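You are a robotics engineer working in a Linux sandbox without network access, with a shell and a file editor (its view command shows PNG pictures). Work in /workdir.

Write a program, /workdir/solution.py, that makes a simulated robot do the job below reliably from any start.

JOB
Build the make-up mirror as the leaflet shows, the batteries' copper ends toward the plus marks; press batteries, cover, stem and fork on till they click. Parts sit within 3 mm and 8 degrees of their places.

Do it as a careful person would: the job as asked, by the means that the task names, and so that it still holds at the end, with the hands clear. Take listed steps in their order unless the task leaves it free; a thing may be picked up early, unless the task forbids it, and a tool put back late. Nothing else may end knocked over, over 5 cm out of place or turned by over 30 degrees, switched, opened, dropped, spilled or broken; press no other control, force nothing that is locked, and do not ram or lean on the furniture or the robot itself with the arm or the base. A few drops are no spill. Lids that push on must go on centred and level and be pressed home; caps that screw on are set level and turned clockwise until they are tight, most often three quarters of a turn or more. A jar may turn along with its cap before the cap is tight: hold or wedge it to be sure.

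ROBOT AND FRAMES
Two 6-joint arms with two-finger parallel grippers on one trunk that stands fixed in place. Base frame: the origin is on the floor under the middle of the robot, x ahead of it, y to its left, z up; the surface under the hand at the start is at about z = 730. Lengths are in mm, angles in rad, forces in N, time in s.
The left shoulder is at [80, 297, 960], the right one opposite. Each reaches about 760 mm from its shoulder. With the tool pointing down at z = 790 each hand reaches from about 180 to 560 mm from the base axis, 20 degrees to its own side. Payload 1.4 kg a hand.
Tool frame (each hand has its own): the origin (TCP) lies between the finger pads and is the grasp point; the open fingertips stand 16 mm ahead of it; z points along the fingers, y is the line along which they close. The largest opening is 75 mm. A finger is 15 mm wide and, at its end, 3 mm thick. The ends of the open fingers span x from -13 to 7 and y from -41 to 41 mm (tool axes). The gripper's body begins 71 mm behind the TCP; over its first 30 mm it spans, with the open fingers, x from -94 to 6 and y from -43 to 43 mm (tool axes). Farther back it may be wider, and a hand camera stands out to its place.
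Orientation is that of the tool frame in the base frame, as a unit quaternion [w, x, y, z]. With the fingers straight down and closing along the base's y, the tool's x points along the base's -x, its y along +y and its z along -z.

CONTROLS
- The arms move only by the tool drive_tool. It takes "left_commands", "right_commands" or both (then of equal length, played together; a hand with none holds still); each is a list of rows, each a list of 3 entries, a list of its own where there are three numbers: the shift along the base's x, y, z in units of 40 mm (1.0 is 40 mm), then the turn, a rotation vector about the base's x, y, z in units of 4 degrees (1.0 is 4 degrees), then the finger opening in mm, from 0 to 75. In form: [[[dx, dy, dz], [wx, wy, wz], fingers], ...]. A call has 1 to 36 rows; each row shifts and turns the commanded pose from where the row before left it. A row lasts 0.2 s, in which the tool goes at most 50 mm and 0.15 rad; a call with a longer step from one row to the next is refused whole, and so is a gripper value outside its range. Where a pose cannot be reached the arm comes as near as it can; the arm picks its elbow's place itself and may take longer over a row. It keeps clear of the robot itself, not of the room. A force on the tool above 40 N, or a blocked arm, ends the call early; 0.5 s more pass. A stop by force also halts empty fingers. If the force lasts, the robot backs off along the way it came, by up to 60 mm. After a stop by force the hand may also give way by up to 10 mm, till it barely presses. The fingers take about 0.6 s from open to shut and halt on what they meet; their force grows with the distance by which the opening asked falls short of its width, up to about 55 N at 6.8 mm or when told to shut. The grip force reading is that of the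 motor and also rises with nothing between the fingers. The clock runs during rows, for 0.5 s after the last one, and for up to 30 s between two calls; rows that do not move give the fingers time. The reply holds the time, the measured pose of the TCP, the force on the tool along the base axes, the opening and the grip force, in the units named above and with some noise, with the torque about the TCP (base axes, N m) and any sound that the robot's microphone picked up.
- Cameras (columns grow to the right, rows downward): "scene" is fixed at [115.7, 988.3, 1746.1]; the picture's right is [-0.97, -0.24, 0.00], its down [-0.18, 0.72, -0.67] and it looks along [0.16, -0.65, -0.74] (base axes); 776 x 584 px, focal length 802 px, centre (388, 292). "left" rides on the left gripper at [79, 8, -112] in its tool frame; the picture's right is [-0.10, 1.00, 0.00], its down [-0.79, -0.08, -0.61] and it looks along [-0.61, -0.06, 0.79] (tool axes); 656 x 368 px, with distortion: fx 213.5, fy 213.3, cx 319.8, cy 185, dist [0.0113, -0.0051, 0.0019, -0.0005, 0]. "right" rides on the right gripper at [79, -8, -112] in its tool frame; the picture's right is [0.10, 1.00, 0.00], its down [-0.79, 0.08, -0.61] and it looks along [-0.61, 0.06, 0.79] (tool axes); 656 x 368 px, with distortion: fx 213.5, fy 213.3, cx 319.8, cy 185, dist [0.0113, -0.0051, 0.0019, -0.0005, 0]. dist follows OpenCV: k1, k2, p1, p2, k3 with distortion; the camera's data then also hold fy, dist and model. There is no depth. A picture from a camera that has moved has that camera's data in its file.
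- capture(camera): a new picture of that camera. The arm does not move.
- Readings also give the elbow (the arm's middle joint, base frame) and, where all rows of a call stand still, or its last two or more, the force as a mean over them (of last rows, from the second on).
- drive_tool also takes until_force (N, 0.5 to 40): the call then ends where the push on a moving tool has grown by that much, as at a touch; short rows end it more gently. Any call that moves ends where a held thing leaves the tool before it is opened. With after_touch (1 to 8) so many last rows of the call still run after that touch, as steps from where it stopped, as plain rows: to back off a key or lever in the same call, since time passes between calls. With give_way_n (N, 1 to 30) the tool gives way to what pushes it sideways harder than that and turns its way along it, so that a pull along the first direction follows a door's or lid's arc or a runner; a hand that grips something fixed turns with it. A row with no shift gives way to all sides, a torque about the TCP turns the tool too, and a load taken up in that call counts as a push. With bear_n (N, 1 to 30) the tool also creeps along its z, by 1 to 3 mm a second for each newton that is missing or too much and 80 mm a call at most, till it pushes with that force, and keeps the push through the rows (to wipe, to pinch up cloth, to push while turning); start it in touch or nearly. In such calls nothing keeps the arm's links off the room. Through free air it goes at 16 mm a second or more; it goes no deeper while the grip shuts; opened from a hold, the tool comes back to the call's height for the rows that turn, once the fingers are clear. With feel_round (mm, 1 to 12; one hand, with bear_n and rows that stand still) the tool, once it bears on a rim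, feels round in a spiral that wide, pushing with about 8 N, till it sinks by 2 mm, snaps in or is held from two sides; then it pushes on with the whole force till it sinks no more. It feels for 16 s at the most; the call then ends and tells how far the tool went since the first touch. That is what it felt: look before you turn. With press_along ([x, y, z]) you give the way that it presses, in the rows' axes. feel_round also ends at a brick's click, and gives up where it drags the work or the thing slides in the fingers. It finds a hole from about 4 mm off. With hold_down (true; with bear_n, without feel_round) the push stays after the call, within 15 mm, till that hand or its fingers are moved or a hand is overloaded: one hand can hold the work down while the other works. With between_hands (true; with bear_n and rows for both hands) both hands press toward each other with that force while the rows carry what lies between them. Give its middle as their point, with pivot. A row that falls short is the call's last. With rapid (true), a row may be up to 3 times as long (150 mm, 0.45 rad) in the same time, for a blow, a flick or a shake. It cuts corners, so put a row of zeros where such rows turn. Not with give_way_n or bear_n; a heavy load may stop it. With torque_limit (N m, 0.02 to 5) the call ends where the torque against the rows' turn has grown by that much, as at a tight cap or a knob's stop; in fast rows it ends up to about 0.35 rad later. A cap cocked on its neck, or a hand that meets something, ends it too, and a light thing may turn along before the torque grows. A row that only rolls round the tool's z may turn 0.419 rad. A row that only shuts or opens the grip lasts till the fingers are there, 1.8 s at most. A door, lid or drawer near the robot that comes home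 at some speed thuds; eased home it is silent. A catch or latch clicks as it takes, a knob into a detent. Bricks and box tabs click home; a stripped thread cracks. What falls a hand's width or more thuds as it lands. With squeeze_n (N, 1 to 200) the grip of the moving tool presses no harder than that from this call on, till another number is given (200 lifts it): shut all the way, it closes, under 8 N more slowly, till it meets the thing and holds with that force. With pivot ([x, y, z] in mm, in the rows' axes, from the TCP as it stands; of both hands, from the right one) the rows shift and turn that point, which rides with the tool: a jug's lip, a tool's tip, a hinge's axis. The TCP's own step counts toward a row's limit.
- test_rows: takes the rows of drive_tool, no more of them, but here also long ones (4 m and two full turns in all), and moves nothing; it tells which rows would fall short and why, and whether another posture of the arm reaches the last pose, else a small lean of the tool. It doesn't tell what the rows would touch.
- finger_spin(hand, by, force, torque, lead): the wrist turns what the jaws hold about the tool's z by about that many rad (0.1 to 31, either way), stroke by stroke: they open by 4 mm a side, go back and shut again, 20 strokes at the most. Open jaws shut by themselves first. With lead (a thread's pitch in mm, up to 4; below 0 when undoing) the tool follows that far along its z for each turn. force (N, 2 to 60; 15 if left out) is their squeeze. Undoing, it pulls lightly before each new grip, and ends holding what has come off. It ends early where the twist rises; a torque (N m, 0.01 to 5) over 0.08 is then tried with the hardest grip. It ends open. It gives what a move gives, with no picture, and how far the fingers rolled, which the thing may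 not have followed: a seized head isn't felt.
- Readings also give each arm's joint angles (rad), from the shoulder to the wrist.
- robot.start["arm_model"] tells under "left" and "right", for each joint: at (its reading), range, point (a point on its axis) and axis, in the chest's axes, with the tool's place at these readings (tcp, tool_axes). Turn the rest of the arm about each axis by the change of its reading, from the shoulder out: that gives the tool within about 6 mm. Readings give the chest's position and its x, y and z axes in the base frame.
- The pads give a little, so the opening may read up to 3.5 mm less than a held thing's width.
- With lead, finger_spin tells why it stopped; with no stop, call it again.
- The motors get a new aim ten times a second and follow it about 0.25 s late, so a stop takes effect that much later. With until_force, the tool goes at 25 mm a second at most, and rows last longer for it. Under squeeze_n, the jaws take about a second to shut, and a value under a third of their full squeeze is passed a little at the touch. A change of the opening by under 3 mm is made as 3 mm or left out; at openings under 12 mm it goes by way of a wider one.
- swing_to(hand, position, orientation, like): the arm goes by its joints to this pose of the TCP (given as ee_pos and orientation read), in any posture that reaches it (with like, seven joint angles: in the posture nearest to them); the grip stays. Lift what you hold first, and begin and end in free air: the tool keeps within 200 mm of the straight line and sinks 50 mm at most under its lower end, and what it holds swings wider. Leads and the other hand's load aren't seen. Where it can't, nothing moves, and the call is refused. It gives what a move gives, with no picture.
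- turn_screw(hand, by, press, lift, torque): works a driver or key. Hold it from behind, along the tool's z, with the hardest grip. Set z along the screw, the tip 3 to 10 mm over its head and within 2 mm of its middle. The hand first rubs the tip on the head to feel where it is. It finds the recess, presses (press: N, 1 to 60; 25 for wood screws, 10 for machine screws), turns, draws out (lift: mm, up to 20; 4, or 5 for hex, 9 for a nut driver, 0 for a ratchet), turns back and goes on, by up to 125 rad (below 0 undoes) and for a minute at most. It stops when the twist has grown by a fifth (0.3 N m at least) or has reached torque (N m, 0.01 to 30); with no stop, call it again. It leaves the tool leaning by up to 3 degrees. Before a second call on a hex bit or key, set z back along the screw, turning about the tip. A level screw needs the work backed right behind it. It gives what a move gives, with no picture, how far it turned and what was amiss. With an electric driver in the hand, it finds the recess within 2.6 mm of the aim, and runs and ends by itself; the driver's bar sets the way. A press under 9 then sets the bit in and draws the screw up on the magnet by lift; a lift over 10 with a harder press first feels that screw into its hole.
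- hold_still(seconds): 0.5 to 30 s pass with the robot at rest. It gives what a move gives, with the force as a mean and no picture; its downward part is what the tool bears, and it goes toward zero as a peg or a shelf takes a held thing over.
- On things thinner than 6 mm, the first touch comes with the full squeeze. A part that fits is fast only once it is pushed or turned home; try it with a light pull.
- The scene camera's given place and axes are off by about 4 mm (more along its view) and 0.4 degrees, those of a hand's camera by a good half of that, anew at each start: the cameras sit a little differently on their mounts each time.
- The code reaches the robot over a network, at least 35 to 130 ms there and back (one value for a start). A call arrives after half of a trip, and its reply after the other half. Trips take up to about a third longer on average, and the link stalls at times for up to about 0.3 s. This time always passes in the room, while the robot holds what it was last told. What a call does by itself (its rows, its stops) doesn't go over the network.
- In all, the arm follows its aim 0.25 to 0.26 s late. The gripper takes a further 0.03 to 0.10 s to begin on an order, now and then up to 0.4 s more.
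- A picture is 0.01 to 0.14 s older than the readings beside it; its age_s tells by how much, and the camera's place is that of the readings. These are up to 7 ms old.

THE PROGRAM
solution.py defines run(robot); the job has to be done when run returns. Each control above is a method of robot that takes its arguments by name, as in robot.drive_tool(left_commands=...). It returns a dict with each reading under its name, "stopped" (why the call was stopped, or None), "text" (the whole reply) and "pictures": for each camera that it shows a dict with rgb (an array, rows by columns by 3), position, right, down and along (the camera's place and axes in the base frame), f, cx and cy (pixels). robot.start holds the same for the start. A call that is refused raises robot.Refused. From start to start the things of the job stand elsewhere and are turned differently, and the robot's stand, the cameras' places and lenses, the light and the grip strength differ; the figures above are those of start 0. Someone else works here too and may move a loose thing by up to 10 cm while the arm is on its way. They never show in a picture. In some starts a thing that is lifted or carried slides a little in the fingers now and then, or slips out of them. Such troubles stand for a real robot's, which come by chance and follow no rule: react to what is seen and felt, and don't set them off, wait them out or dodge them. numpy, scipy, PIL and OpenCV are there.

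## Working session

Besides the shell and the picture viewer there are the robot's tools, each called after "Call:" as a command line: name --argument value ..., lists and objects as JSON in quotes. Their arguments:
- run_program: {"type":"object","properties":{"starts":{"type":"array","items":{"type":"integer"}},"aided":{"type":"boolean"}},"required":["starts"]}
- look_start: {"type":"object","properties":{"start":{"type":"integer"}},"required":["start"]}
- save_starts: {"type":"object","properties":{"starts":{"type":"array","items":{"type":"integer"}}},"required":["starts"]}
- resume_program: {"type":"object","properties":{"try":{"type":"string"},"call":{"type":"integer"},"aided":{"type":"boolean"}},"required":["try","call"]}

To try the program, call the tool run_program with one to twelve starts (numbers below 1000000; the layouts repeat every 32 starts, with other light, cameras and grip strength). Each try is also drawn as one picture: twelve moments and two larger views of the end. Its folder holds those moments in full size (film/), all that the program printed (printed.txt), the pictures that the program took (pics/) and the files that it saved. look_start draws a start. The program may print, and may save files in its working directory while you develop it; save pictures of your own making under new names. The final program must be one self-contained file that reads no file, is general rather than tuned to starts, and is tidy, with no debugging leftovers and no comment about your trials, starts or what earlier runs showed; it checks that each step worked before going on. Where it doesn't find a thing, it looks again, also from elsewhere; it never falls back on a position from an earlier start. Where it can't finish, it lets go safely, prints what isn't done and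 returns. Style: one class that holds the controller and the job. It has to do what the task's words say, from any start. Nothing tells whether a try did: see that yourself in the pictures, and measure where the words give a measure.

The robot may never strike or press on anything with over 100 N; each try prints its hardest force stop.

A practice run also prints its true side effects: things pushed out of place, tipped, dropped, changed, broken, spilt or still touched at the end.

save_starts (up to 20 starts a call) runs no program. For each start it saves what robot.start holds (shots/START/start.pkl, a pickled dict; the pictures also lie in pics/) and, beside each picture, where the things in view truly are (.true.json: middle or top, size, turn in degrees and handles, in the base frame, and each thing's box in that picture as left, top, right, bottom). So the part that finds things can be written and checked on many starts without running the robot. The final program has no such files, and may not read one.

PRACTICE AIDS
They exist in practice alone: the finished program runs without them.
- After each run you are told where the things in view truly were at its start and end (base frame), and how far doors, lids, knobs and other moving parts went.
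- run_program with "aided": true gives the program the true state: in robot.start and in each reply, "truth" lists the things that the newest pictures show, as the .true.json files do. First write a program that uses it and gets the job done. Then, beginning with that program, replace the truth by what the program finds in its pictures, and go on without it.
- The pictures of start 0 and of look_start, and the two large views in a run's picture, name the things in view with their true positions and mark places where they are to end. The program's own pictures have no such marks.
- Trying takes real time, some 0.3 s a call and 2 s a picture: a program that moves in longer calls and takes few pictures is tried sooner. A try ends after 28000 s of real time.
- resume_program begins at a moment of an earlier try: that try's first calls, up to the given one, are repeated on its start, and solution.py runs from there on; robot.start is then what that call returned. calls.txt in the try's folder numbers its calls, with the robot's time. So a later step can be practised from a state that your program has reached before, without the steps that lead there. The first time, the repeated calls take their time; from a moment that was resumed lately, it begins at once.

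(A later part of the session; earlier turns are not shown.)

```bash
cd /workdir && cat src/e_look.py src/f_plan.py
```

```text
    # ------------------------------------------------------------ looking

    def outlook(self, hand, **picture):
        """A view from where the hand is now."""
        view = Record(hand=hand, bents={h: self.bent(h) for h in HANDS}, gaps={h: self.gap(h) for h in HANDS}, scores={}, **picture)
        self.aim(view)
        return view

    def snap(self, hand):
        return self.outlook(hand, **develop(self.robot.capture(camera=hand)['pictures'][hand]))

    def camera(self, view, state):
        return self.where(view.hand, state, view.bents) @ self.eye(view.hand, state)

    def aim(self, *views):
        """Works out where views were taken from and what stood in their way."""
        for view in views:
            view.camera = self.camera(view, self.state)
            view.screens = [(h, finger_shape(view.gaps[h]), self.where(h, None, view.bents), 2.0) for h in HANDS]
            view.screens += [(name, SHAPES[t.kind], self.where(name, None, view.bents), 1.0 if t.anchor in HANDS else -0.5)
                             for name, t in self.things.items() if t.kind in SCREENING and self.known(name)]
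            other = other_hand(view.hand)
            centres, radii = arm_balls(other, self.posture(other, view.bents[other]), hand_balls(other, 0))
            view.balls = np.c_[centres, radii][radii > 10]

    def learn(self, view, name):
        """Fits a thing in a view and corrects all that is known by it. Tells whether it is there; None if it is hidden."""
        kind, anchor = self.things[name].kind, self.things[name].anchor
        states = self.state + np.vstack([np.zeros(len(self.state)), 1e-4 * np.eye(len(self.state))])
        M = inverse(self.camera(view, states)) @ self.where(name, states, view.bents)
        H = untwist(inverse(M[0]) @ M[1:]).T / 1e-4
        own = H[:, PLACE[name]]
        cover = H @ self.doubt @ H.T + np.diag(BLUR.get(name, spread(0.2, 0.25)) ** 2)
        terms = [(view, name, SHAPES[kind], M[0], np.eye(4))]
        fit, upset = register(terms, cover, self.random), np.zeros((6, 6))
        if fit.support < 25:
            return None
        if fit.score < 1.35 * LEAST_SCORE[kind]:
            wider = register(terms, 4 * cover, self.random)
            fit = wider if wider.merit > fit.merit + 2 else fit
        gained = 0
        if name not in self.done and (name != 'board' or fit.score < 1.35 * LEAST_SCORE[kind]):
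            moved = self.looseness(name, SLIDE, self.tool(anchor)) if anchor in HANDS else self.looseness(name, SHOVE.get(name, SHOVE['part']))
            wider = register(terms, cover + own @ moved @ own.T, self.random)
            gained = wider.merit - fit.merit
            fit, upset = (wider, moved) if wider.merit > fit.merit + (3 if name in PARTS else 7) else (fit, upset)
        view.scores[name] = fit.score, fit.support, np.any(upset), gained
        if fit.score < LEAST_SCORE[kind]:
            return False
        cover += own @ upset @ own.T
        self.doubt[PLACE[name], PLACE[name]] += upset
        gain = self.doubt @ H.T @ np.linalg.inv(cover)
        self.state += gain @ untwist(fit.pose)
        self.doubt -= gain @ (cover - np.linalg.inv(np.linalg.inv(cover) + 0.5 * fit.information)) @ gain.T
        self.doubt = (self.doubt + self.doubt.T) / 2
        if name == 'stem' and name not in self.done:
            roll, evidence = stem_roll(view, M[0] @ fit.pose)
            self.reckon_moved(name, turn(2, roll * (evidence > 1 + 4 * abs(roll))))
        self.aim(view)
        return True

    def absorb(self, view, *names):
        """Learns from the board, the base and the named parts in a view that was taken after the arms had moved on."""
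        for hand in HANDS:
            at, moved = STRAY[hand], norm(view.bents[hand] - self.last_seen_at[hand])
            if moved > 0.002:
                kept = 0.92 * np.exp(-moved / 0.6)
                self.last_seen_at[hand] = view.bents[hand]
                self.state[at] *= kept
                self.doubt[at, :] *= kept
                self.doubt[:, at] *= kept
                self.doubt[at, at] += (1 - kept ** 2) * np.diag(STRAY_SPREAD ** 2)
        self.aim(view)
        view.shows = {name: self.learn(view, name) for name in dict.fromkeys(('board', 'base', *names))
                      if name in self.things and self.known(name)}

    def look(self, hand, *names):
        view = self.snap(hand)
        self.absorb(view, *names)
        return view

    def viewpoints(self, hand, target, near, far, lowest=40 * DEG, highest=90 * DEG, wide=0.4, count=6000):
        """Random postures in which the camera has the target in the part of its picture that the fingers leave free."""
        draw = self.random.uniform
        toward = turn(2, draw(0, 2 * PI, count)) @ turn(1, PI / 2 + np.arcsin(draw(np.sin(lowest), np.sin(highest), count)))
        cameras = shift(*target) @ toward @ turn(2, draw(0, 2 * PI, count)) @ shift(z=-draw(near, far, count))
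        cameras = cameras @ turn(0, -draw(0.15, 0.45, count)) @ turn(1, draw(-wide, wide, count))
        q = backward(hand, cameras @ inverse(self.eye(hand)))
        ok = self.leeway(hand, q) > 0.05
        return q[ok], cameras[ok]

    def first_free(self, hand, q, cost, margin=30.0, **options):
        """The cheapest of the postures that has room around it, or None."""
        order = np.argsort(cost)
        for k in range(0, min(len(order), 600), 60):
            chunk = order[k:k + 60]
            free = chunk[self.clearance(hand, q[chunk], **options) >= margin]
            if len(free):
                return q[free[0]]
        return None

    def watch(self, hand, name, points, near, far, lowest, highest, unlike=()):
        """Brings a camera to where it shows the points of a thing, from another side than the given eyes; tells whether it could."""
        target = points.mean(0)
        q, cameras = self.viewpoints(hand, target, near, far, lowest, highest, 0.65, 12000)
        rays = cameras[:, :3, 3] - target
        cost = 0.004 * norm(rays) + 0.15 * norm(q - self.posture(hand))
        for eye in unlike:
            cost += 1.5 * (unit(rays) @ unit(eye - target)) ** 2
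        order = np.argsort(cost + self.random.exponential(0.5, len(cost)))[:900]
        order = order[self.clearance(hand, q[order]) >= 25][:60]
        view = self.outlook(hand)
        view.screens = [screen for screen in view.screens if screen[0] != hand]
        for k in order:
            view.camera = cameras[k]
            local = carry(inverse(view.camera), points)
            framed = (np.abs(local[:, :2] / local[:, 2:] + (0, 0.2)) < (1.3, 0.62)).all(1)
            cost[k] += 3 * (1 - (framed & unscreened(view, local, name)).mean())
        return any(self.reach(hand, q[k], None if self.held(hand) else 0, tries)
                   for k, tries in zip(order[np.argsort(cost[order])], (12, 12, 50, 50)))

    # ------------------------------------------------------------ the survey

    def survey(self):
        """Finds the board, learns the errors of both arms from views of it, and returns those views."""
        self.put('parts', 'unseen parts', np.eye(4))
        self.put('leaflet', 'unseen leaflet', np.eye(4))
        views = []
        for hand, side in zip(HANDS, (1, -1)):
            self.park(other_hand(hand))
            self.travel(hand, backward(hand, shift(310, 120 * side, 960) @ turn(1, PI)), opening=0)
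            views.append(self.snap(hand))
        self.put('board', 'board', find_board(views), spread((25, 25, 0), (0, 0, 6)))
        for view in views:
            self.absorb(view)
        board = self.where('board')
        self.put('base', 'base', board @ shift(0, 20), spread((1.5, 1.5, 0), (0, 0, 0.5)), 'board')
        self.put('fittings', 'fittings', board, anchor='board')
        self.put('rack', 'rack', board @ RACK, anchor='board')
        self.put('mirror', 'mirror', board @ RACKED, spread(1, 1.5), 'board')
        return views + self.sweep()

    def sweep(self):
        """Views of the whole board, each hand's from postures as unlike as may be."""
        views = []
        for hand, side in zip(HANDS[::-1], (1, -1)):
            self.park(other_hand(hand))
            taken = [self.posture(hand)]
            for along in (0, 110, 220, 290, 220, 110, 0):
                target = carry(self.where('board'), np.array([[along * side, 0, 0]]))[0]
                q, _ = self.viewpoints(hand, target, 280, 380, 48 * DEG)
                novelty = norm((q[:, None] - np.array(taken)) * (1, 1, 1, 1, 1, 0.6)).min(1)
                goal = self.first_free(hand, q, -np.minimum(novelty, 1.2) + 0.15 * norm(q - taken[-1]))
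                if goal is not None and self.reach(hand, goal, None if self.held(hand) else 0, 12):
                    views.append(self.look(hand))
                    taken.append(goal)
        return views

    def peer(self, views):
        """The views, and some more of the stretches of the board that they show worst."""
        views = list(views)
        points = carry(self.where('board'), level(steps(-345, 345, 15), steps(-165, 195, 15)) + (0, 0, 10))
        worth = np.all([distance(shape, carry(inverse(T), points)) > 8 for shape, T in self.scenery('parts').values()], 0) * 1.0
        for _ in range(3):
            lack = worth * ramp(plan(views, points, [WHITE])[1], 1.5, 0.3)
            worst = cv2.blur(lack, (6, 6), borderType=cv2.BORDER_CONSTANT)
            if worst.max() < 0.2:
                break
            near = (norm(points - points.reshape(-1, 3)[worst.argmax()]) < 70) & (lack > 0.1)
            hand = self.nearer_hand(points[near].mean(0))
            if self.watch(hand, None, points[near], 180, 380, 25 * DEG, 90 * DEG, [views[-1].camera[:3, 3]]):
                views.append(self.look(hand))
            worth[near] *= 0.7
        return views

    def spot(self, views, name, around=None, reach=0):
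        """Seeks a part or the base in views and notes where it lies; tells whether it showed."""
        kind = PARTS.get(name, name)
        self.aim(*views)
        board = self.where('board')
        known = [board @ RACKED] * (name == 'mirror') + ([self.where(name)] if name in self.things else [])
        floors = [relief([(SHAPES['board'], board)])]
        if name in self.things and name in PARTS:
            floors.append(cv2.erode(self.floor(name), np.ones((5, 5))))
        fits = [fit for heights in floors if views for fit in seek(views, board, heights, name, kind, self.random, around, reach, known)]
        best = max(fits, key=lambda fit: fit.merit, default=None)
        if best is None or best.score < 0.9 * LEAST_SCORE[kind]:
            return False
        self.put(name, kind, best.pose, spread((2.5, 2.5, 1.5), 3) * ((1, 1, 0, 0, 0, 1) if name == 'base' else 1), 'board')
        self.lost.discard(name)
        return True

    def nearer_hand(self, point):
        """The hand that is best placed to look at a point; the other is taken out of its way."""
        near, far = sorted(HANDS, key=lambda h: norm(point - SHOULDER[h]) + 1000 * bool(self.held(h)))
        self.park(far)
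        return near

    def inspect(self, name, *others):
        """Takes two close looks at a part from different sides; tells whether one of them showed it."""
        points, views = surface_balls(PARTS[name], self.where(name))[:, :3], []
        hand = self.nearer_hand(points.mean(0))
        for _ in range(2):
            if self.watch(hand, name, points[::1 + len(points) // 30], 160, 280, 20 * DEG, 70 * DEG, [v.camera[:3, 3] for v in views]):
                views.append(self.look(hand, *others, name))
        return any(view.shows[name] for view in views)

    def find(self, name, around=None):
        """Looks for a part or the base: near a point or where it was last, and then all over the board."""
        self.lost.add(name)
        if around is None and name in self.things:
            around = middle_of(self.things[name].kind, self.where(name))
        if around is not None:
            points, views = np.r_[around[:2], BOARD + 15] + np.vstack([circle(r, 0, 8) for r in (35, 90)]), []
            hand = self.nearer_hand(around)
            for _ in range(3):
                if self.watch(hand, name, points, 270, 370, 45 * DEG, 90 * DEG, [v.camera[:3, 3] for v in views]):
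                    views.append(self.look(hand))
            if self.spot(views, name, around, 135):
                return
        if not self.spot(self.peer(self.sweep()), name):
            raise Failure('the %s was not found' % name)

    def take_stock(self, views):
        """Finds the leaflet and the loose parts in the views."""
        board = self.where('board')
        self.aim(*views)
        self.put('leaflet', 'leaflet', find_leaflet(views, board, self.random), anchor='board')
        views = self.peer(views)
        for name in ('fork', 'stem', 'dish', 'cover', 'first battery', 'second battery'):
            if not self.spot(views, name):
                self.lost.add(name)
        del self.things['parts']

    # ------------------------------------------------------------ planning

    def seats(self, name):
        """The poses in which a part sits right."""
        on, place = self.seat_of[name]
        return self.where(on) @ place @ ALIKE[PARTS[name]]

    def strain(self, hand, tools, lift):
        """A cost for tool poses, by their tilt and by the joints' leeway there, when lifted and when drawn back."""
        stops = np.stack([tools, shift(z=lift) @ tools, tools @ shift(z=-25 if self.held(hand) else -BACK)])
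        room = self.leeway(hand, backward(hand, stops)).min(0) + 0.04
        tilt = np.arccos(np.clip(-tools[..., 2, 2], -1, 1))
        return np.where(room > 0, 0.8 * tilt ** 2 + 0.06 / (np.abs(room) + 0.04), np.inf)

    def crowding(self, hand, tools, openings, lift, scenery):
        """A cost for tool poses by how near they bring the empty hand to the things around."""
        costs = np.zeros(len(tools))
        for opening in np.unique(openings):
            T, on_tool = tools[openings == opening], hand_balls(hand, opening)
            room = np.full(len(T), 9.0)
            for stop in (T, T @ shift(z=-BACK / 3), T @ shift(z=-BACK), shift(z=lift) @ T):
                i = room > 1
                room[i] = np.minimum(room[i], self.clearance(hand, backward(hand, stop[i]), on_tool, scenery, True, 9.0, 4.0))
            costs[openings == opening] = np.where(room > 1, 4 / np.maximum(room, 1) - 4 / 9, np.inf)
        return costs

    def sunk(self, name, tools, openings):
        """How far the tools have to be drawn back from a part so that the open fingertips stay just off the ground."""
        x, side, out = grid((-3, 7), (-1, 1), (0, 2.5))
        tips = np.stack(np.broadcast_arrays(x, side * (openings[..., None] / 2 + out), 16.0), -1)
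        tips = carry(tools, tips)
        short = (ground(self.floor(name), tips) + 0.6 - tips[..., 2]).max(-1)
        return np.maximum(short, 0) / np.maximum(-tools[..., 2, 2], 0.2)

    def cheapest(self, hand, tools, openings, costs, lift, scenery):
        """Of each row of tool poses the cheapest that has room: its cost with strain and crowding, and its column."""
        tries = np.full(costs.shape, np.inf)
        ok = np.isfinite(costs)
        tries[ok] = costs[ok] + self.strain(hand, tools[ok], lift)
        best, columns = np.full(len(tools), np.inf), np.zeros(len(tools), int)
        for rank, column in enumerate(np.argsort(tries, 1).T[:30]):
            if rank >= 8 and np.isfinite(best).sum() >= min(len(best), 10):
                break
            bounds = tries[np.arange(len(column)), column]
            i = np.flatnonzero(bounds < np.minimum(best - 0.3, best.min() + 2.5))
            j = column[i]
            total = bounds[i] + self.crowding(hand, tools[i, j], openings[i, j], lift, scenery)
            columns[i], best[i] = np.where(total < best[i], j, columns[i]), np.minimum(total, best[i])
        return best, columns

    def picks(self, hand, name, T, holds, slants=None):
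        """The ways to take a part that has the pose T: holds with their costs, and the tool's pose and opening for each.
        With slants, the fingers may also come at it aslant, so that it turns to them as they shut."""
        kind = PARTS[name]
        roll, yaw, shy, more = grid(*(slants or (0, 0)), (0, 2.5) if slants else 0, HANDLING[kind].take * np.array([1, 0.6, 0.35]))
        depths, openings = holds['depth'][:, None], np.minimum(holds['width'][:, None] + np.rint(more), 75)
        pinched = holds['pose'][:, None] @ shift(z=depths)
        if slants is SLANTS['mirror']:
            pinched = pose((turn(2, yaw * DEG) @ pinched)[..., :3, :3], pinched[..., :3, 3])
            tools = T @ turn(0, roll * DEG - np.arctan2(*T[2, 1:3])) @ pinched @ shift(z=-depths)
        else:
            tools = T @ pinched @ turn(0, roll * DEG) @ turn(2, yaw * DEG) @ shift(z=-depths)
        back = np.maximum(self.sunk(name, tools, openings), shy)
        tools = tools @ shift(z=-back)
        costs = holds['cost'][:, None] + 0.07 * np.hypot(roll, yaw) + 1.2 * (1 - more / more.max())
        costs = costs + (kind == 'mirror') * (yaw / 11) ** 2 + 0.1 * shy + 0.15 * np.maximum(depths + back - 11, 0) ** 2
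        eyes = (tools @ shift(z=-BACK / 2) @ self.eye(hand))[..., :3, 3]
        costs += 1.5 * screened(SHAPES['stand'], eyes.reshape(-1, 3), middle_of(kind, T), 8.0).reshape(costs.shape)
        for failed in self.failed_holds:
            costs += 2.0 * (failed.hand == hand) * (norm(untwist(inverse(failed.tool) @ tools) / spread(15, 25)) < 1)
        scenery = self.scenery(name)
        if kind != 'dish':
            scenery[name] = SHAPES[kind], T
        costs, j = self.cheapest(hand, tools, openings, np.where(depths + back < 14, costs, np.inf), HANDLING[kind].frees, scenery)
        i = np.flatnonzero(np.isfinite(costs))
        holds = holds[i]
        holds['cost'], holds['pose'] = costs[i], holds['pose'] @ shift(z=-back[i, j[i]])
        return Record(hand=hand, holds=holds, tools=tools[i, j[i]], openings=openings[i, j[i]])

    def placings(self, hand, name, places, holds, seated):
        """For each hold, the cost of letting the part go at the best of the places, and which place that is."""
        how = HANDLING[PARTS[name]]
        tools = shift(z=2.5 * bool(self.held(hand))) @ places[None] @ holds['pose'][:, None]
        openings = np.minimum(holds['width'] + how.leave, 75)[:, None] + np.zeros(len(places))
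        fine = holds['seats'][:, None] if seated else self.sunk(name, tools, openings) < 0.8
        awkward = 1.5 * ramp((tools @ self.eye(hand))[..., 2, 2], -0.5, 0) if seated else 8 * norm(untwist(inverse(places[0]) @ places)[:, 3:])
        if seated and name in MISHOLDS and not self.held(hand):
            for in_part, in_tool in MISHOLDS[name]:
                awkward += np.isinf(self.strain(hand, places[None] @ in_part @ holds['pose'][:, None] @ in_tool, how.rim))
        return self.cheapest(hand, tools, openings, np.where(fine, holds['cost'][:, None] + awkward, np.inf),
                             how.rim + HOVER if seated else HOVER, self.scenery(name))

    def spots(self, name, count=600):
        """Poses in which the part can be set down on the board, away from all else."""
        kind, draw = PARTS[name], self.random.uniform
        rests = np.array([rest for rest, _ in RESTS[kind]])[self.random.integers(len(RESTS[kind]), size=count)]
        if kind in ('battery', 'stem'):
            rolls = turn(0, draw(-1, 1, count) * (0.9 if kind == 'battery' else PI) * (np.abs(rests[:, 2, 3]) > 1))
            rests = shift(z=rests[:, 2, 3]) @ rolls @ shift(z=-rests[:, 2, 3]) @ rests
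        spots = self.where('board') @ shift(draw(-290, 290, count), draw(-125, 125, count)) @ turn(2, draw(0, 2 * PI, count)) @ rests
        points = carry(spots, surface_balls(kind, np.eye(4))[:, :3])
        free = (np.abs(carry(inverse(self.where('board')), points)[..., :2]) < (320, 140)).all((1, 2))
        for shape, T in self.scenery(name, 'board').values():
            free[free] = distance(shape, carry(inverse(T), points[free])).min(1) > 18
        return spots[free]

    def best_move(self, name, starts, places, seated):
        moves = [Record(cost=np.inf)]
        for start in starts:
            if len(start.holds):
                costs, where = self.placings(start.hand, name, places, start.holds, seated)
                k = np.argmin(costs)
                moves.append(Record(cost=costs[k], hand=start.hand, hold=start.holds[k], tool=start.tools[k], opening=start.openings[k],
                                    goal=places[where[k]], seated=seated))
        return min(moves, key=lambda m: m.cost)

    def best_detour(self, name, starts):
        """The best move to a spot from which the part is easier to seat."""
        grips, spots, ends = self.grips[PARTS[name]], self.spots(name), {}
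        for hand in HANDS:
            costs = self.placings(hand, name, self.seats(name), grips, True)[0]
            ends[hand] = grips[np.isfinite(costs)]
            ends[hand]['cost'] = costs[np.isfinite(costs)]

        def guess(hand, holds):
            holds = holds[np.argsort(holds['cost'] + self.random.exponential(3.0, len(holds)))[:120]]
            tools = spots[:, None] @ holds['pose']
            costs = self.strain(hand, tools, HOVER) + holds['cost'] + 3.0 * (self.sunk(name, tools, holds['width'] + 10) > 1.5)
            return costs.min(1, initial=99.0)

        guesses = np.min([guess(s.hand, s.holds) for s in starts], 0) + np.min([guess(h, ends[h]) for h in HANDS], 0)
        moves = [Record(cost=np.inf)]
        for spot in spots[np.argsort(guesses)[:8]]:
            moves.append(self.best_move(name, starts, tipped(PARTS[name], spot), False))
            moves[-1].cost += DETOUR + min(self.picks(h, name, spot, ends[h]).holds['cost'].min(initial=30.0) for h in HANDS if len(ends[h]))
        return min(moves, key=lambda m: m.cost)

    def plan_move(self, name):
        """The best next move of a part: with which hand and hold, and whether to its seat or to a spot on the way there."""
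        kind, holder = PARTS[name], self.things[name].anchor
        best = Record(cost=np.inf)
        if kind == 'battery' and holder not in HANDS:
            self.reckon_moved(name, turn(0, -np.arctan2(*self.where(name)[2, 1:3])))
        for slants in (None, SLANTS[kind]):
            if holder in HANDS:
                holds = np.array([self.hold])
                holds['pose'], holds['cost'] = inverse(self.on_anchor(name)), 0
                starts = [Record(hand=holder, holds=holds, tools=[None], openings=[None])]
            else:
                starts = [self.picks(h, name, self.where(name), self.grips[kind], slants) for h in HANDS]
            best = min(best, self.best_move(name, starts, self.seats(name), True), key=lambda m: m.cost)
            if best.cost > DETOUR + 1.2 and kind != 'mirror' and any(len(s.holds) for s in starts):
                best = min(best, self.best_detour(name, starts), key=lambda m: m.cost)
            if best.cost < 6:
                break
        return best

    def best_swing(self, cost):
        """By how many degrees the board's end is best swung nearer, if fitting the mirror would cost so much as it lies."""
        home, costs = self.things['board'].home, {0: cost}
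        for swing in (3, 5, 7, 8):
            self.things['board'].home = home @ swung(swing)
            costs[swing] = self.plan_move('mirror').cost + 1.2 + 0.2 * swing
        self.things['board'].home = home
        return min(costs, key=costs.get)
```

```bash
cd /workdir && cat src/g_hand.py src/h_job.py; cat tr.py; cat sv.py
```

```text
    # ------------------------------------------------------------ taking and letting go

    def grip(self, hand, opening, **options):
        self.send(hand, [], opening, rest=3, **options)

    def farthest(self, hand, poses):
        """The posture for the last of the tool poses that the arm can take with as much room as at the first."""
        q = backward(hand, poses)
        room = self.clearance(hand, q, alone=True)
        return q[max(np.flatnonzero((self.leeway(hand, q) > -0.04) & (room > min(room[0] - 1, 15))), default=0)]

    def grasp(self, name, move, squeeze):
        """Shuts the fingers on a part as planned; tells whether they did. If it lies otherwise than planned for, it is left."""
        hand, in_part = move.hand, inverse(self.where(name)) @ move.tool

        def tool(back=0.0):
            T = self.where(name) @ in_part
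            return T @ shift(z=-back - self.sunk(name, T, np.array(move.opening)))

        self.opening[hand] = move.opening
        self.failed_holds.append(move)
        self.travel(hand, self.farthest(hand, tool(steps(BACK, BACK + 20, 10))), move.opening)
        self.loosen(name, spread((1, 1, 0.2), (0.3, 0.3, 1)))
        for _ in range(2):
            if self.look(hand, name).shows[name] is False:
                self.failed_holds.pop()
                raise self.lose(name, 'is not where it was')
            if norm(untwist(inverse(move.tool) @ tool()) / spread(9, 11)) > 1:
                self.failed_holds.pop()
                return False
            if norm((tool(24) - self.tool(hand))[:3, 3]) > 7:
                self.glide(hand, tool(24))
        self.trim(hand, tool(24), tool(8), (3, np.clip((move.opening - move.hold['width']) / 5, 1.3, 2.2), 5))
        self.glide(hand, tool(), free=False)
        self.grip(hand, 0, squeeze_n=squeeze)
        return True

    def take(self, name, move):
        """Picks a part up as planned and checks that the fingers have it."""
        hand, kind, how = move.hand, PARTS[name], HANDLING[PARTS[name]]
        squeeze, spare = (LOOSE_GRIP, 14) if kind == 'mirror' else (how.squeeze, 2.5)
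        if not self.grasp(name, move, squeeze):
            return
        self.hold, self.taken_at = move.hold.copy(), self.tool(hand)
        if not max(self.hold['width'] - 4.5, 0.8) < self.gap(hand) < self.hold['width'] + spare:
            self.grip(hand, move.opening)
            raise self.lose(name, 'was missed by the fingers')
        off = untwist(inverse(self.tool(hand)) @ self.where(name) @ move.hold['pose']) * (1, 0, 1, 0, 1, 0)
        self.put(name, kind, self.tool(hand) @ twist(off) @ inverse(self.hold['pose']), spread((1, 0.4, 1), (1.5, 2.5, 1.5)), hand, self.tool(hand))
        self.trail[hand][-1], self.trail_doubt[hand][-1], self.trail_doubt[hand][:, -1] = how.weight, 0, 0
        self.trail_doubt[hand][-1, -1] = (0.4 * how.weight) ** 2
        try:
            self.withdraw(hand, shift(z=how.frees + steps(0, 20, 5)) @ self.tool(hand))
        finally:
            if self.held(hand) == 'mirror':
                self.clear_rack(hand)
        self.look_at_held(name)

    def clear_rack(self, hand):
        """Checks that the loosely held mirror has come out of its rack, and only then grips it firmly."""
        self.loosen('mirror', spread((0, 0, 5), 0))
        self.look_at_held('mirror')
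        if (self.where('mirror') - self.where('board') @ RACKED)[2, 3] < 14:
            self.glide(hand, self.taken_at, free=False)
            self.let_go('mirror', 'board', spread(2, 4), self.where('board') @ RACKED)
            raise Failure('the mirror sticks in its rack')
        self.grip(hand, 0, squeeze_n=HANDLING['mirror'].squeeze)

    def draw_board(self, swing):
        """Swings the board's end toward the robot by the mirror in its rack, bit by bit, watching how far its middle goes."""
        holds = pinches(shift(z=47) @ DOWN, 14, steps(-30, 30, 15), 6)
        pick = self.picks('right', 'mirror', self.where('mirror'), holds, (steps(-32, 32, 4), (0,)))
        if not len(pick.holds):
            raise Failure('the mirror is out of reach')
        hand, k, start = pick.hand, np.argmin(pick.holds['cost']), self.where('board')
        if not self.grasp('mirror', Record(hand=hand, hold=pick.holds[k], tool=pick.tools[k], opening=pick.openings[k]), 40):
            return
        on_board, self.board_drawn = inverse(start) @ self.tool(hand), True
        for ahead in steps(1, swing + 4, 1):
            before = self.tool(hand)
            self.glide(hand, start @ swung(ahead) @ on_board, free=False)
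            went = norm((self.tool(hand) - before)[:2, 3]) / norm((swung(1) @ RACK - RACK)[:2, 3])
            self.reckon_moved('board', swung(went))
            self.loosen('board', went * spread((2, 2, 0), (0, 0, 0.5)))
            self.look(hand)
            gone = untwist(inverse(start) @ self.where('board'))
            if gone[5] < -swing * DEG or norm(gone[:2]) > MOST_DRAWN:
                break
        self.send(hand, [self.order_for(hand, self.posture(hand), 0)])
        self.grip(hand, pick.openings[k])
        self.withdraw(hand, self.tool(hand) @ shift(z=-steps(25, BACK, 10)))
        self.loosen('board', spread((2, 2, 0), (0, 0, 0.5)))
        self.inspect('mirror')

    def withdraw(self, hand, poses):
        self.glide(hand, forward(hand, self.farthest(hand, poses)), 7.0, free=False)

    def lose(self, name, why):
        """Notes that a thing has to be looked for, and returns the failure that says why."""
        self.lost.add(name)
        return Failure('the %s %s' % (name, why))

    def check_grip(self, name):
        if self.gap(self.things[name].anchor) < max(self.hold['width'] - 6, 0.8):
            self.put(name, PARTS[name], settled(self.floor(), PARTS[name], self.where(name)), spread(9, 9), 'board')
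            raise self.lose(name, 'slipped out of the fingers')

    def look_at_held(self, name, *others):
        """Makes sure that a part is still in the hand and sees how it lies there, in a view that is returned."""
        hand = self.things[name].anchor
        self.check_grip(name)
        self.loosen(name, 0.12 * SLIDE, self.tool(hand))
        return self.look(hand, *others, name)

    def let_go(self, name, anchor, doubt, T):
        """Opens the fingers and draws them back from a part that is then taken to have the pose T."""
        hand, kind = self.things[name].anchor, PARTS[name]
        self.put(name, kind, T, doubt, anchor)
        self.grip(hand, min(self.gap(hand) + HANDLING[kind].leave + 1, 75))
        self.withdraw(hand, self.tool(hand) @ shift(z=-steps(25, BACK, 10)))

    def holding_at(self, name, T):
        """The tool's pose at which the held part has the pose T."""
        return T @ inverse(self.on_anchor(name))

    def set_down(self, name, spot):
        """Lays the held part on the board."""
        hand, over = self.things[name].anchor, max(HOVER, HANDLING[PARTS[name]].frees + 4)
        self.travel(hand, self.farthest(hand, self.holding_at(name, shift(z=over + steps(0, 20, 10)) @ spot)))
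        self.look_at_held(name)
        self.glide(hand, self.holding_at(name, shift(z=over) @ spot))
        self.glide(hand, self.holding_at(name, shift(z=-3) @ spot), 3.0, free=False)
        if name == 'mirror':
            self.jiggle(name, 4)
        T = self.where(name)
        self.let_go(name, 'board', spread((2, 2, 1), 3), T if name == 'mirror' else settled(self.floor(), PARTS[name], T))
        if not self.look(hand, name).shows[name]:
            self.lost.add(name)

    # ------------------------------------------------------------ fitting

    def seat_near(self, name):
        """Of the poses in which a part sits right, that which is turned least from how it is."""
        seats = self.seats(name)
        return seats[np.argmin(norm(untwist(inverse(seats) @ self.where(name))[:, 3:]))]

    def offset(self, name):
        """How far a part is from its seat, along and about the seat's axes."""
        on, place = self.seat_of[name]
        frame = self.where(on) @ place
        return untwist(inverse(frame) @ self.where(name) @ inverse(self.seat_near(name)) @ frame)

    def over_seat(self, name, height, aside=(0, 0)):
        """The tool's pose at which the held part is so high over its seat."""
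        return self.holding_at(name, shift(*aside, height) @ self.seat_near(name))

    def support(self, name):
        """The parts on which a part's seat rests, from the lowest up."""
        on = self.seat_of[name][0]
        return (*self.support(on), on) if on in PARTS else ()

    def second_eye(self, name):
        """Brings the free hand's camera to where it shows the held part and its seat from the side; tells whether it could."""
        hand, kind = self.things[name].anchor, PARTS[name]
        points = np.vstack([surface_balls(kind, T)[:, :3] for T in (self.seat_near(name), self.where(name))])
        points = points[norm(points - self.seat_near(name)[:3, 3]) < (80 if kind == 'mirror' else 50)]
        eye = (self.tool(hand) @ self.eye(hand))[:3, 3]
        return self.watch(other_hand(hand), name, points[::1 + len(points) // 30], 150, 300, 15 * DEG, 60 * DEG, [eye])

    def jiggle(self, name, force):
        """Bears on the held part lightly, with half that force circling sideways, so that it slips down the bevels of its seat."""
        hand = self.things[name].anchor
        q, around = self.posture(hand), self.random.uniform(0, 2 * PI) + np.arange(10) * PI / 4
        J = jacobian(hand, q, self.where(name)[:3, 3])[:3]
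        torques = np.c_[np.r_[np.cos(around), 0] / 2, np.r_[np.sin(around), 0] / 2, -np.ones(11)] @ J
        self.send(hand, [self.order_for(hand, q, np.tanh(9 * t / (norm(J.T) + 20))) + force * t / STIFFNESS for t in torques])

    def peck(self, name, aside):
        """Lowers the held part gently toward its seat; tells whether it went in. If not, it is lifted again."""
        hand, how = self.things[name].anchor, HANDLING[PARTS[name]]
        self.glide(hand, self.over_seat(name, how.rim + 6, aside), 4.0)
        self.trim(hand, self.over_seat(name, how.rim + 6, aside), shift(z=how.rim) @ self.seat_near(name), (1.2, 1.2, 5))
        self.glide(hand, self.over_seat(name, how.caught - 3, aside), 4.0, free=False)
        for force, below in ((2.5, how.rim + 5), (3, how.rim + 1), (5, how.rim - 2.5)):
            if how.caught < self.offset(name)[2] < below and norm(self.offset(name)[:2]) < 4:
                self.jiggle(name, force)
        if self.offset(name)[2] < how.caught and norm(self.offset(name)[:2]) < 4:
            self.glide(hand, self.over_seat(name, -3), 4.0, free=False)
            if self.offset(name)[2] > how.rests:
                self.jiggle(name, 4)
            if self.offset(name)[2] < how.rests + 1.5:
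                return True
        self.glide(hand, self.over_seat(name, how.rim + HOVER), free=False)
        return False

    def insert(self, name, goal):
        """Brings the held part into its seat, as far as it goes without force; tells whether it went in."""
        hand, how = self.things[name].anchor, HANDLING[PARTS[name]]
        support, watched = self.support(name), False
        self.travel(hand, self.farthest(hand, self.holding_at(name, shift(z=how.rim + HOVER + steps(0, 20, 10)) @ goal)))
        for attempt in range(6):
            self.loosen('base', spread((0.4, 0.4, 0), (0, 0, 0.2)))
            views = [self.look_at_held(name, *support)]
            if attempt == 0:
                self.glide(hand, self.over_seat(name, how.rim + HOVER))
                views.append(self.look(hand, *support, name))
            unsure = attempt > 0 or name in ('stem', 'fork', 'mirror') or not (views[-1].shows['base'] and views[-1].shows[name])
            if unsure and (not watched or attempt == 3):
                watched = self.second_eye(name) or watched
            if watched:
                views.append(self.look(other_hand(hand), *support, name))
            if not any(view.shows['base'] for view in views):
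                raise self.lose('base', 'is not where it was')
            if self.peck(name, self.random.normal(size=2) * 0.3 * attempt):
                return True
        return False

    def press(self, hand, point, most):
        """Presses down at a point, harder step by step, until it clicks, the point slips or the force is the most allowed.
        The arm is so soft that it has to be told to go far beyond the point."""
        local = carry(inverse(self.tool(hand)), point[None])
        goals = self.order[hand] + np.outer([f for f in PRESSES if f <= most], self.leaning(hand, self.posture(hand), point))
        stand = {'stand': self.scenery()['stand']}
        for goal in goals:
            room = self.clearance(hand, goal[None], hand_balls(hand, 0), stand, give=500)[0]
            if self.heard_click or room < -10 or (goal < LOWEST - SLACK).any() or (goal > HIGHEST + SLACK).any():
                break
            if not self.send(hand, [goal], rest=2) or norm(carry(self.tool(hand), local)[0, :2] - point[:2]) > 6:
                break
        self.send(hand, [self.order_for(hand, self.posture(hand), 0)])

    def push_home(self, name):
        """Presses a part that lies in its seat with the shut fingertips."""
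        def over(height, tool):
            return shift(*self.where(name)[:3, 3]) @ shift(z=HANDLING[PARTS[name]].top + height) @ tool

        way, lean, spin = grid(steps(0, 330, 30), steps(0, 50, 5), steps(0, 345, 15))
        tools = turn(2, way * DEG) @ turn(1, lean * DEG) @ turn(2, spin * DEG) @ DOWN @ shift(-2, 0, -16)
        options = []
        for hand in HANDS:
            costs = 0.02 * lean + self.random.uniform(0, 1, len(lean)) * (self.finishing_tries - 1)
            costs, j = self.cheapest(hand, over(7, tools)[None], np.zeros((1, len(tools))), costs[None], HOVER, self.scenery())
            options.append((costs[0], hand, tools[j[0]]))
        cost, hand, tool = min(options, key=lambda option: option[0])
        if np.isinf(cost):
            raise Failure('no hand can press the %s' % name)
        self.travel(hand, self.farthest(hand, over(HOVER + steps(0, 20, 10), tool)), 0)
        if self.clearance(hand, backward(hand, over(steps(-60, 0, 20), tool)), scenery={}, give=500).min() < 10:
            self.park(other_hand(hand))
        self.look(hand, *self.support(name), name)
        self.glide(hand, over(7, tool))
        self.trim(hand, over(7, tool), over(7, np.eye(4)), (1.5, 1.5, 5))
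        self.glide(hand, over(-3, tool), 3.0, free=False)
        self.press(hand, carry(self.tool(hand), np.array([[2, 0, 16]]))[0], PRESSES[-1])
        self.glide(hand, over(HOVER, tool), free=False)
        self.withdraw(hand, self.tool(hand) @ shift(z=-steps(10, 30, 10)))

    def seat(self, name, goal):
        """Puts the held part into its seat and presses on it as hard as the hold bears. If it won't go in, it is put back."""
        hand, how = self.things[name].anchor, HANDLING[PARTS[name]]
        self.heard_click, self.finishing_tries = False, 0
        if not self.insert(name, goal):
            self.put_back(name)
            raise Failure('the %s does not go into its seat' % name)
        self.press(hand, self.where(name)[:3, 3], how.bears)
        self.let_go(name, self.seat_of[name][0], spread(1, 1.5), self.where(name))
        self.look(hand, *self.support(name), name)

    def put_back(self, name):
        self.set_down(name, self.taken_at @ self.on_anchor(name))

    def sits_within(self, name, place, angle):
        return (np.abs(self.offset(name)) < spread(place, angle)).all()

    def finish(self, name):
        """Presses a part that lies in its seat until it has clicked or, if it is not one that clicks, checks how it sits."""
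        kind = PARTS[name]
        self.finishing_tries += 1
        if HANDLING[kind].top:
            if not self.heard_click:
                self.push_home(name)
            if self.heard_click:
                on, place = self.seat_of[name]
                self.put(name, kind, self.where(on) @ place, spread(0.4, 0.7), on, self.where(on) @ place)
                return self.done.add(name)
        if not self.inspect(name, *self.support(name)):
            raise self.lose(name, 'is not where it was left')
        if HANDLING[kind].top or not self.sits_within(name, (3, 3, 2.5), (7.8, 2, 2) if kind == 'mirror' else (3, 3, 180)):
            raise Failure('the %s is not home' % name)
        self.done.add(name)

    # ------------------------------------------------------------ the job

    def back_off(self):
        """Takes each hand that is close to something away from it."""
        for hand in HANDS:
            if self.clearance(hand, self.posture(hand)[None], alone=True)[0] < 12:
                away, T = steps(0, BACK, 15), self.tool(hand)
                with suppress(Failure):
                    self.withdraw(hand, shift(z=away) @ T if self.held(hand) else T @ shift(z=-away))

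    def advance(self, name):
        """Takes the next step toward having a part in its seat."""
        in_hand = name in map(self.held, HANDS)
        if in_hand:
            self.check_grip(name)
        for lost in ('base', name):
            if lost in self.lost:
                return self.find(lost)
        if not in_hand and (self.heard_click or self.finishing_tries < 3 and self.sits_within(name, (4, 4, 8), 12)):
            return self.finish(name)
        move = self.plan_move(name)
        in_rack = not in_hand and norm((self.where(name) - self.where('board') @ RACKED)[:3, 3]) < 8
        if in_rack and move.cost > 3.5 and not self.board_drawn:
            swing = self.best_swing(move.cost)
            if swing:
                return self.draw_board(swing)
        if np.isinf(move.cost):
            if in_hand:
                self.put_back(name)
            raise self.lose(name, 'cannot be moved by either hand')
        if not in_hand:
            self.take(name, move)
        elif move.seated:
            self.seat(name, move.goal)
        else:
            self.set_down(name, move.goal)

    def install(self, name):
        """Gets a part into its seat, trying anew after each trouble."""
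        self.failed_holds, self.heard_click, self.finishing_tries, troubles = [], False, 0, []
        for _ in range(60):
            try:
                self.advance(name)
            except Failure as trouble:
                troubles.append(str(trouble))
                self.back_off()
            if name in self.done:
                return
            if len(troubles) > 11 or sum('not found' in trouble for trouble in troubles) > 2:
                break
        raise Failure('; '.join(dict.fromkeys(troubles)))

    def build(self):
        try:
            self.take_stock(self.survey())
            for name in PARTS:
                self.install(name)
            self.done.remove('dish')
            self.install('dish')
        except Exception as trouble:
            print('Giving up: %s.' % trouble)
        for hand in HANDS:
            with suppress(Failure, self.robot.Refused):
                if self.held(hand):
                    self.put_back(self.held(hand))
                self.park(hand)
        if PARTS.keys() - self.done:
            print('Not fitted: %s.' % ', '.join(name for name in PARTS if name not in self.done))
"""tr.py run name a b: estimate against truth, in the base's frame"""
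from dv import *
import sys
d=load(sys.argv[1]);n=sys.argv[2];np.set_printoptions(precision=1)
for x in d['views']:
    if int(sys.argv[3])<=x['call']<=int(sys.argv[4]) and n in x.get('after',{}):
        k,T=x['after'][n];t=[t for t in x['truth'] or [] if t['name'].endswith(k)];c=carry(T,((SHAPES[k].low+SHAPES[k].high)/2)[None])[0]
        t=min(t,key=lambda t:norm(c-t['centre'])) if t else None
        print(x['call'],x['hand'][0],' '.join('%s%.2f'%(m[:3],s[0]) for m,s in x['scores'].items()),'est',c,'tilt %.0f yaw %.0f'%(np.arccos(min(1,T[2,2]))/DEG,np.arctan2(T[1,0],T[0,0])/DEG),t and ('err',c-t['centre'],t.get('tilt'),t.get('yaw')),'gap',x['gaps'][x['hand']])
"""sv.py run first last [zoom] [plain]: the views of a run between two calls, with the model drawn in"""
from dv import *
import sys
d=load(sys.argv[1]);a,b=int(sys.argv[2]),int(sys.argv[3]);k=float(sys.argv[4]) if len(sys.argv)>4 else 2;ims=[];lab=[]
for x in d['views']:
    if a<=x['call']<=b:
        v=revive(d,x);names=[n for n in list(v.names)+['base','board'] if n in v.after]
        items=[(n,SHAPES[v.after[n][0]],v.after[n][1],(0,0,255) if n in v.names else (0,255,0)) for n in names]
        at=middle_of(*v.after[names[0]]) if names else None
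        ims.append(draw(v,[] if len(sys.argv)>5 else items,k,(500,400) if k>1 else None,at));lab.append('%d %s '%(v.call,v.hand[0])+' '.join('%s%.2f'%(n[:3],s[0]) for n,s in v.scores.items()))
save(ims,3 if k>1 else 2,1,lab)
```

```bash
cd /workdir && export OMP_NUM_THREADS=1 OPENBLAS_NUM_THREADS=1; sed -n '/fork DONE/,$p' runs/037_start104/log.txt | cut -c1-260; python tr.py 037_start104 mirror 251 324
```

```text
  251 fork DONE  t=485
  251 plan mirror r w14 tilt 42 41 cost 2.4 seat
  271 upset mirror [  0.5   1.7 -16.5   1.4 -16.2  -1.1] 0.34
  277 peck False t2(-0.4 -0.3 27.3) (-3.3 -0.2 19.4) j(-4.5 -1.1 13.7)
  285 peck False t2(-0.2 -0.3 28.0) (-3.0 0.1 18.4) j(-4.5 -1.2 11.0)
  292 peck False t0(-1.4 0.6 30.9) (-1.0 1.4 20.6) j(-0.6 1.0 20.4) j(-0.6 1.0 20.4)
  301 peck False t2(-1.1 1.0 30.4) (-2.9 1.2 17.0) j(-4.9 0.0 9.8)
  307 peck False t1(-1.6 -1.1 29.8) (-4.1 0.1 17.4)
  316 peck False t4(-2.6 1.5 28.2) (-4.2 1.0 15.3)
  324 TROUBLE the mirror does not go into its seat
  331 spot mirror True [ 535.  -113.8  799.8]
  331 plan mirror l w14 tilt 47 47 cost 2.7 seat
  349 upset mirror [ 2.9  0.2 -1.1  0.4 -0.4 -0.1] 0.38
  352 peck True t0(-0.8 0.4 27.3) (-0.5 0.5 9.6) (-0.3 0.9 0.1)
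  361 mirror DONE [-0.1  0.5 -0.2 -0.1  0.2  0.4] t=704
  365 dish DONE [-0.2  0.7  0.7  0.1 -0.  -0.1] t=714
253 r boa0.67 bas0.59 mir0.34 est [ 535.4 -115.   799.4] tilt 1 yaw -84 ('err', array([2.4, 1. , 0.4]), 0, -84.0) gap 36.0
255 r boa0.68 bas0.60 mir0.45 est [ 536.6 -115.3  799.6] tilt 1 yaw -85 ('err', array([3.6, 0.7, 0.6]), 0, -84.0) gap 36.0
261 r boa0.73 bas0.65 mir0.28 est [ 535.4 -115.6  835.1] tilt 2 yaw -85 ('err', array([ 2.4,  1.4, 17.1]), 1, -85.0) gap 14.0
263 r boa0.68 bas0.60 mir0.29 est [ 535.8 -116.1  837.5] tilt 3 yaw -85 ('err', array([ 2.8,  0.9, 16.5]), 1, -85.0) gap 13.8
267 r boa0.69 bas0.84 for0.43 mir0.30 est [448.5 102.  985.4] tilt 1 yaw -85 ('err', array([ 2.5,  1. , 16.4]), 1, -85.0) gap 13.8
269 r boa0.70 bas0.84 for0.47 mir0.31 est [448.8 102.  966. ] tilt 1 yaw -84 ('err', array([ 2.8,  1. , 16. ]), 1, -84.0) gap 13.8
271 l boa0.69 bas0.75 ste0.34 for0.57 mir0.34 est [450.  102.3 949.6] tilt 17 yaw -86 ('err', array([ 4. ,  0.3, -0.4]), 1, -84.0) gap 0.0
278 r boa0.67 for0.44 mir0.24 est [448.4 104.5 969.8] tilt 0 yaw -84 ('err', array([ 3.4,  1.5, -0.2]), 18, -83.0) gap 13.8
279 l boa0.73 bas0.78 ste0.35 for0.61 mir0.33 est [448.5 103.9 970.1] tilt 1 yaw -84 ('err', array([3.5, 0.9, 0.1]), 18, -83.0) gap 0.0
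286 r boa0.66 for0.49 mir0.26 est [447.7 104.3 969.6] tilt 1 yaw -84 ('err', array([3.7, 0.3, 0.6]), 17, -84.0) gap 13.8
287 l boa0.70 bas0.75 ste0.34 for0.59 mir0.31 est [447.7 104.3 969.9] tilt 1 yaw -84 ('err', array([ 2.7,  1.3, -0.1]), 17, -84.0) gap 0.0
293 r boa0.67 for0.62 mir0.25 est [449.1 102.9 969.9] tilt 1 yaw -84 ('err', array([3.1, 0.9, 0.9]), 17, -84.0) gap 13.8
295 l boa0.68 bas0.60 ste0.25 for0.52 mir0.32 est [449.1 102.9 970.1] tilt 1 yaw -84 ('err', array([3.1, 0.9, 1.1]), 17, -84.0) gap 0.0
302 r boa0.70 for0.50 mir0.27 est [448.3 103.4 968. ] tilt 0 yaw -84 ('err', array([3.3, 0.4, 1. ]), 17, -84.0) gap 13.8
303 l boa0.69 bas0.59 ste0.25 for0.54 mir0.33 est [448.  104.2 968. ] tilt 0 yaw -84 ('err', array([3. , 1.2, 1. ]), 17, -84.0) gap 0.0
308 r boa0.68 for0.50 mir0.26 est [447.8 103.3 971.5] tilt 1 yaw -84 ('err', array([2.8, 1.3, 0.5]), 17, -85.0) gap 13.8
309 l boa0.69 bas0.58 ste0.24 for0.53 mir0.31 est [447.8 103.3 971.7] tilt 1 yaw -84 ('err', array([2.8, 1.3, 0.7]), 17, -85.0) gap 0.0
318 r boa0.70 bas0.63 mir0.33 est [ 534.2 -116.3  825.6] tilt 18 yaw -85 ('err', array([ 3.2, -0.3,  0.6]), 1, -85.0) gap 13.8
324 r boa0.70 bas0.62 mir0.24 est [ 535.5 -115.5  800. ] tilt 17 yaw -85 ('err', array([2.5, 0.5, 1. ]), 0, -85.0) gap 32.8
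```

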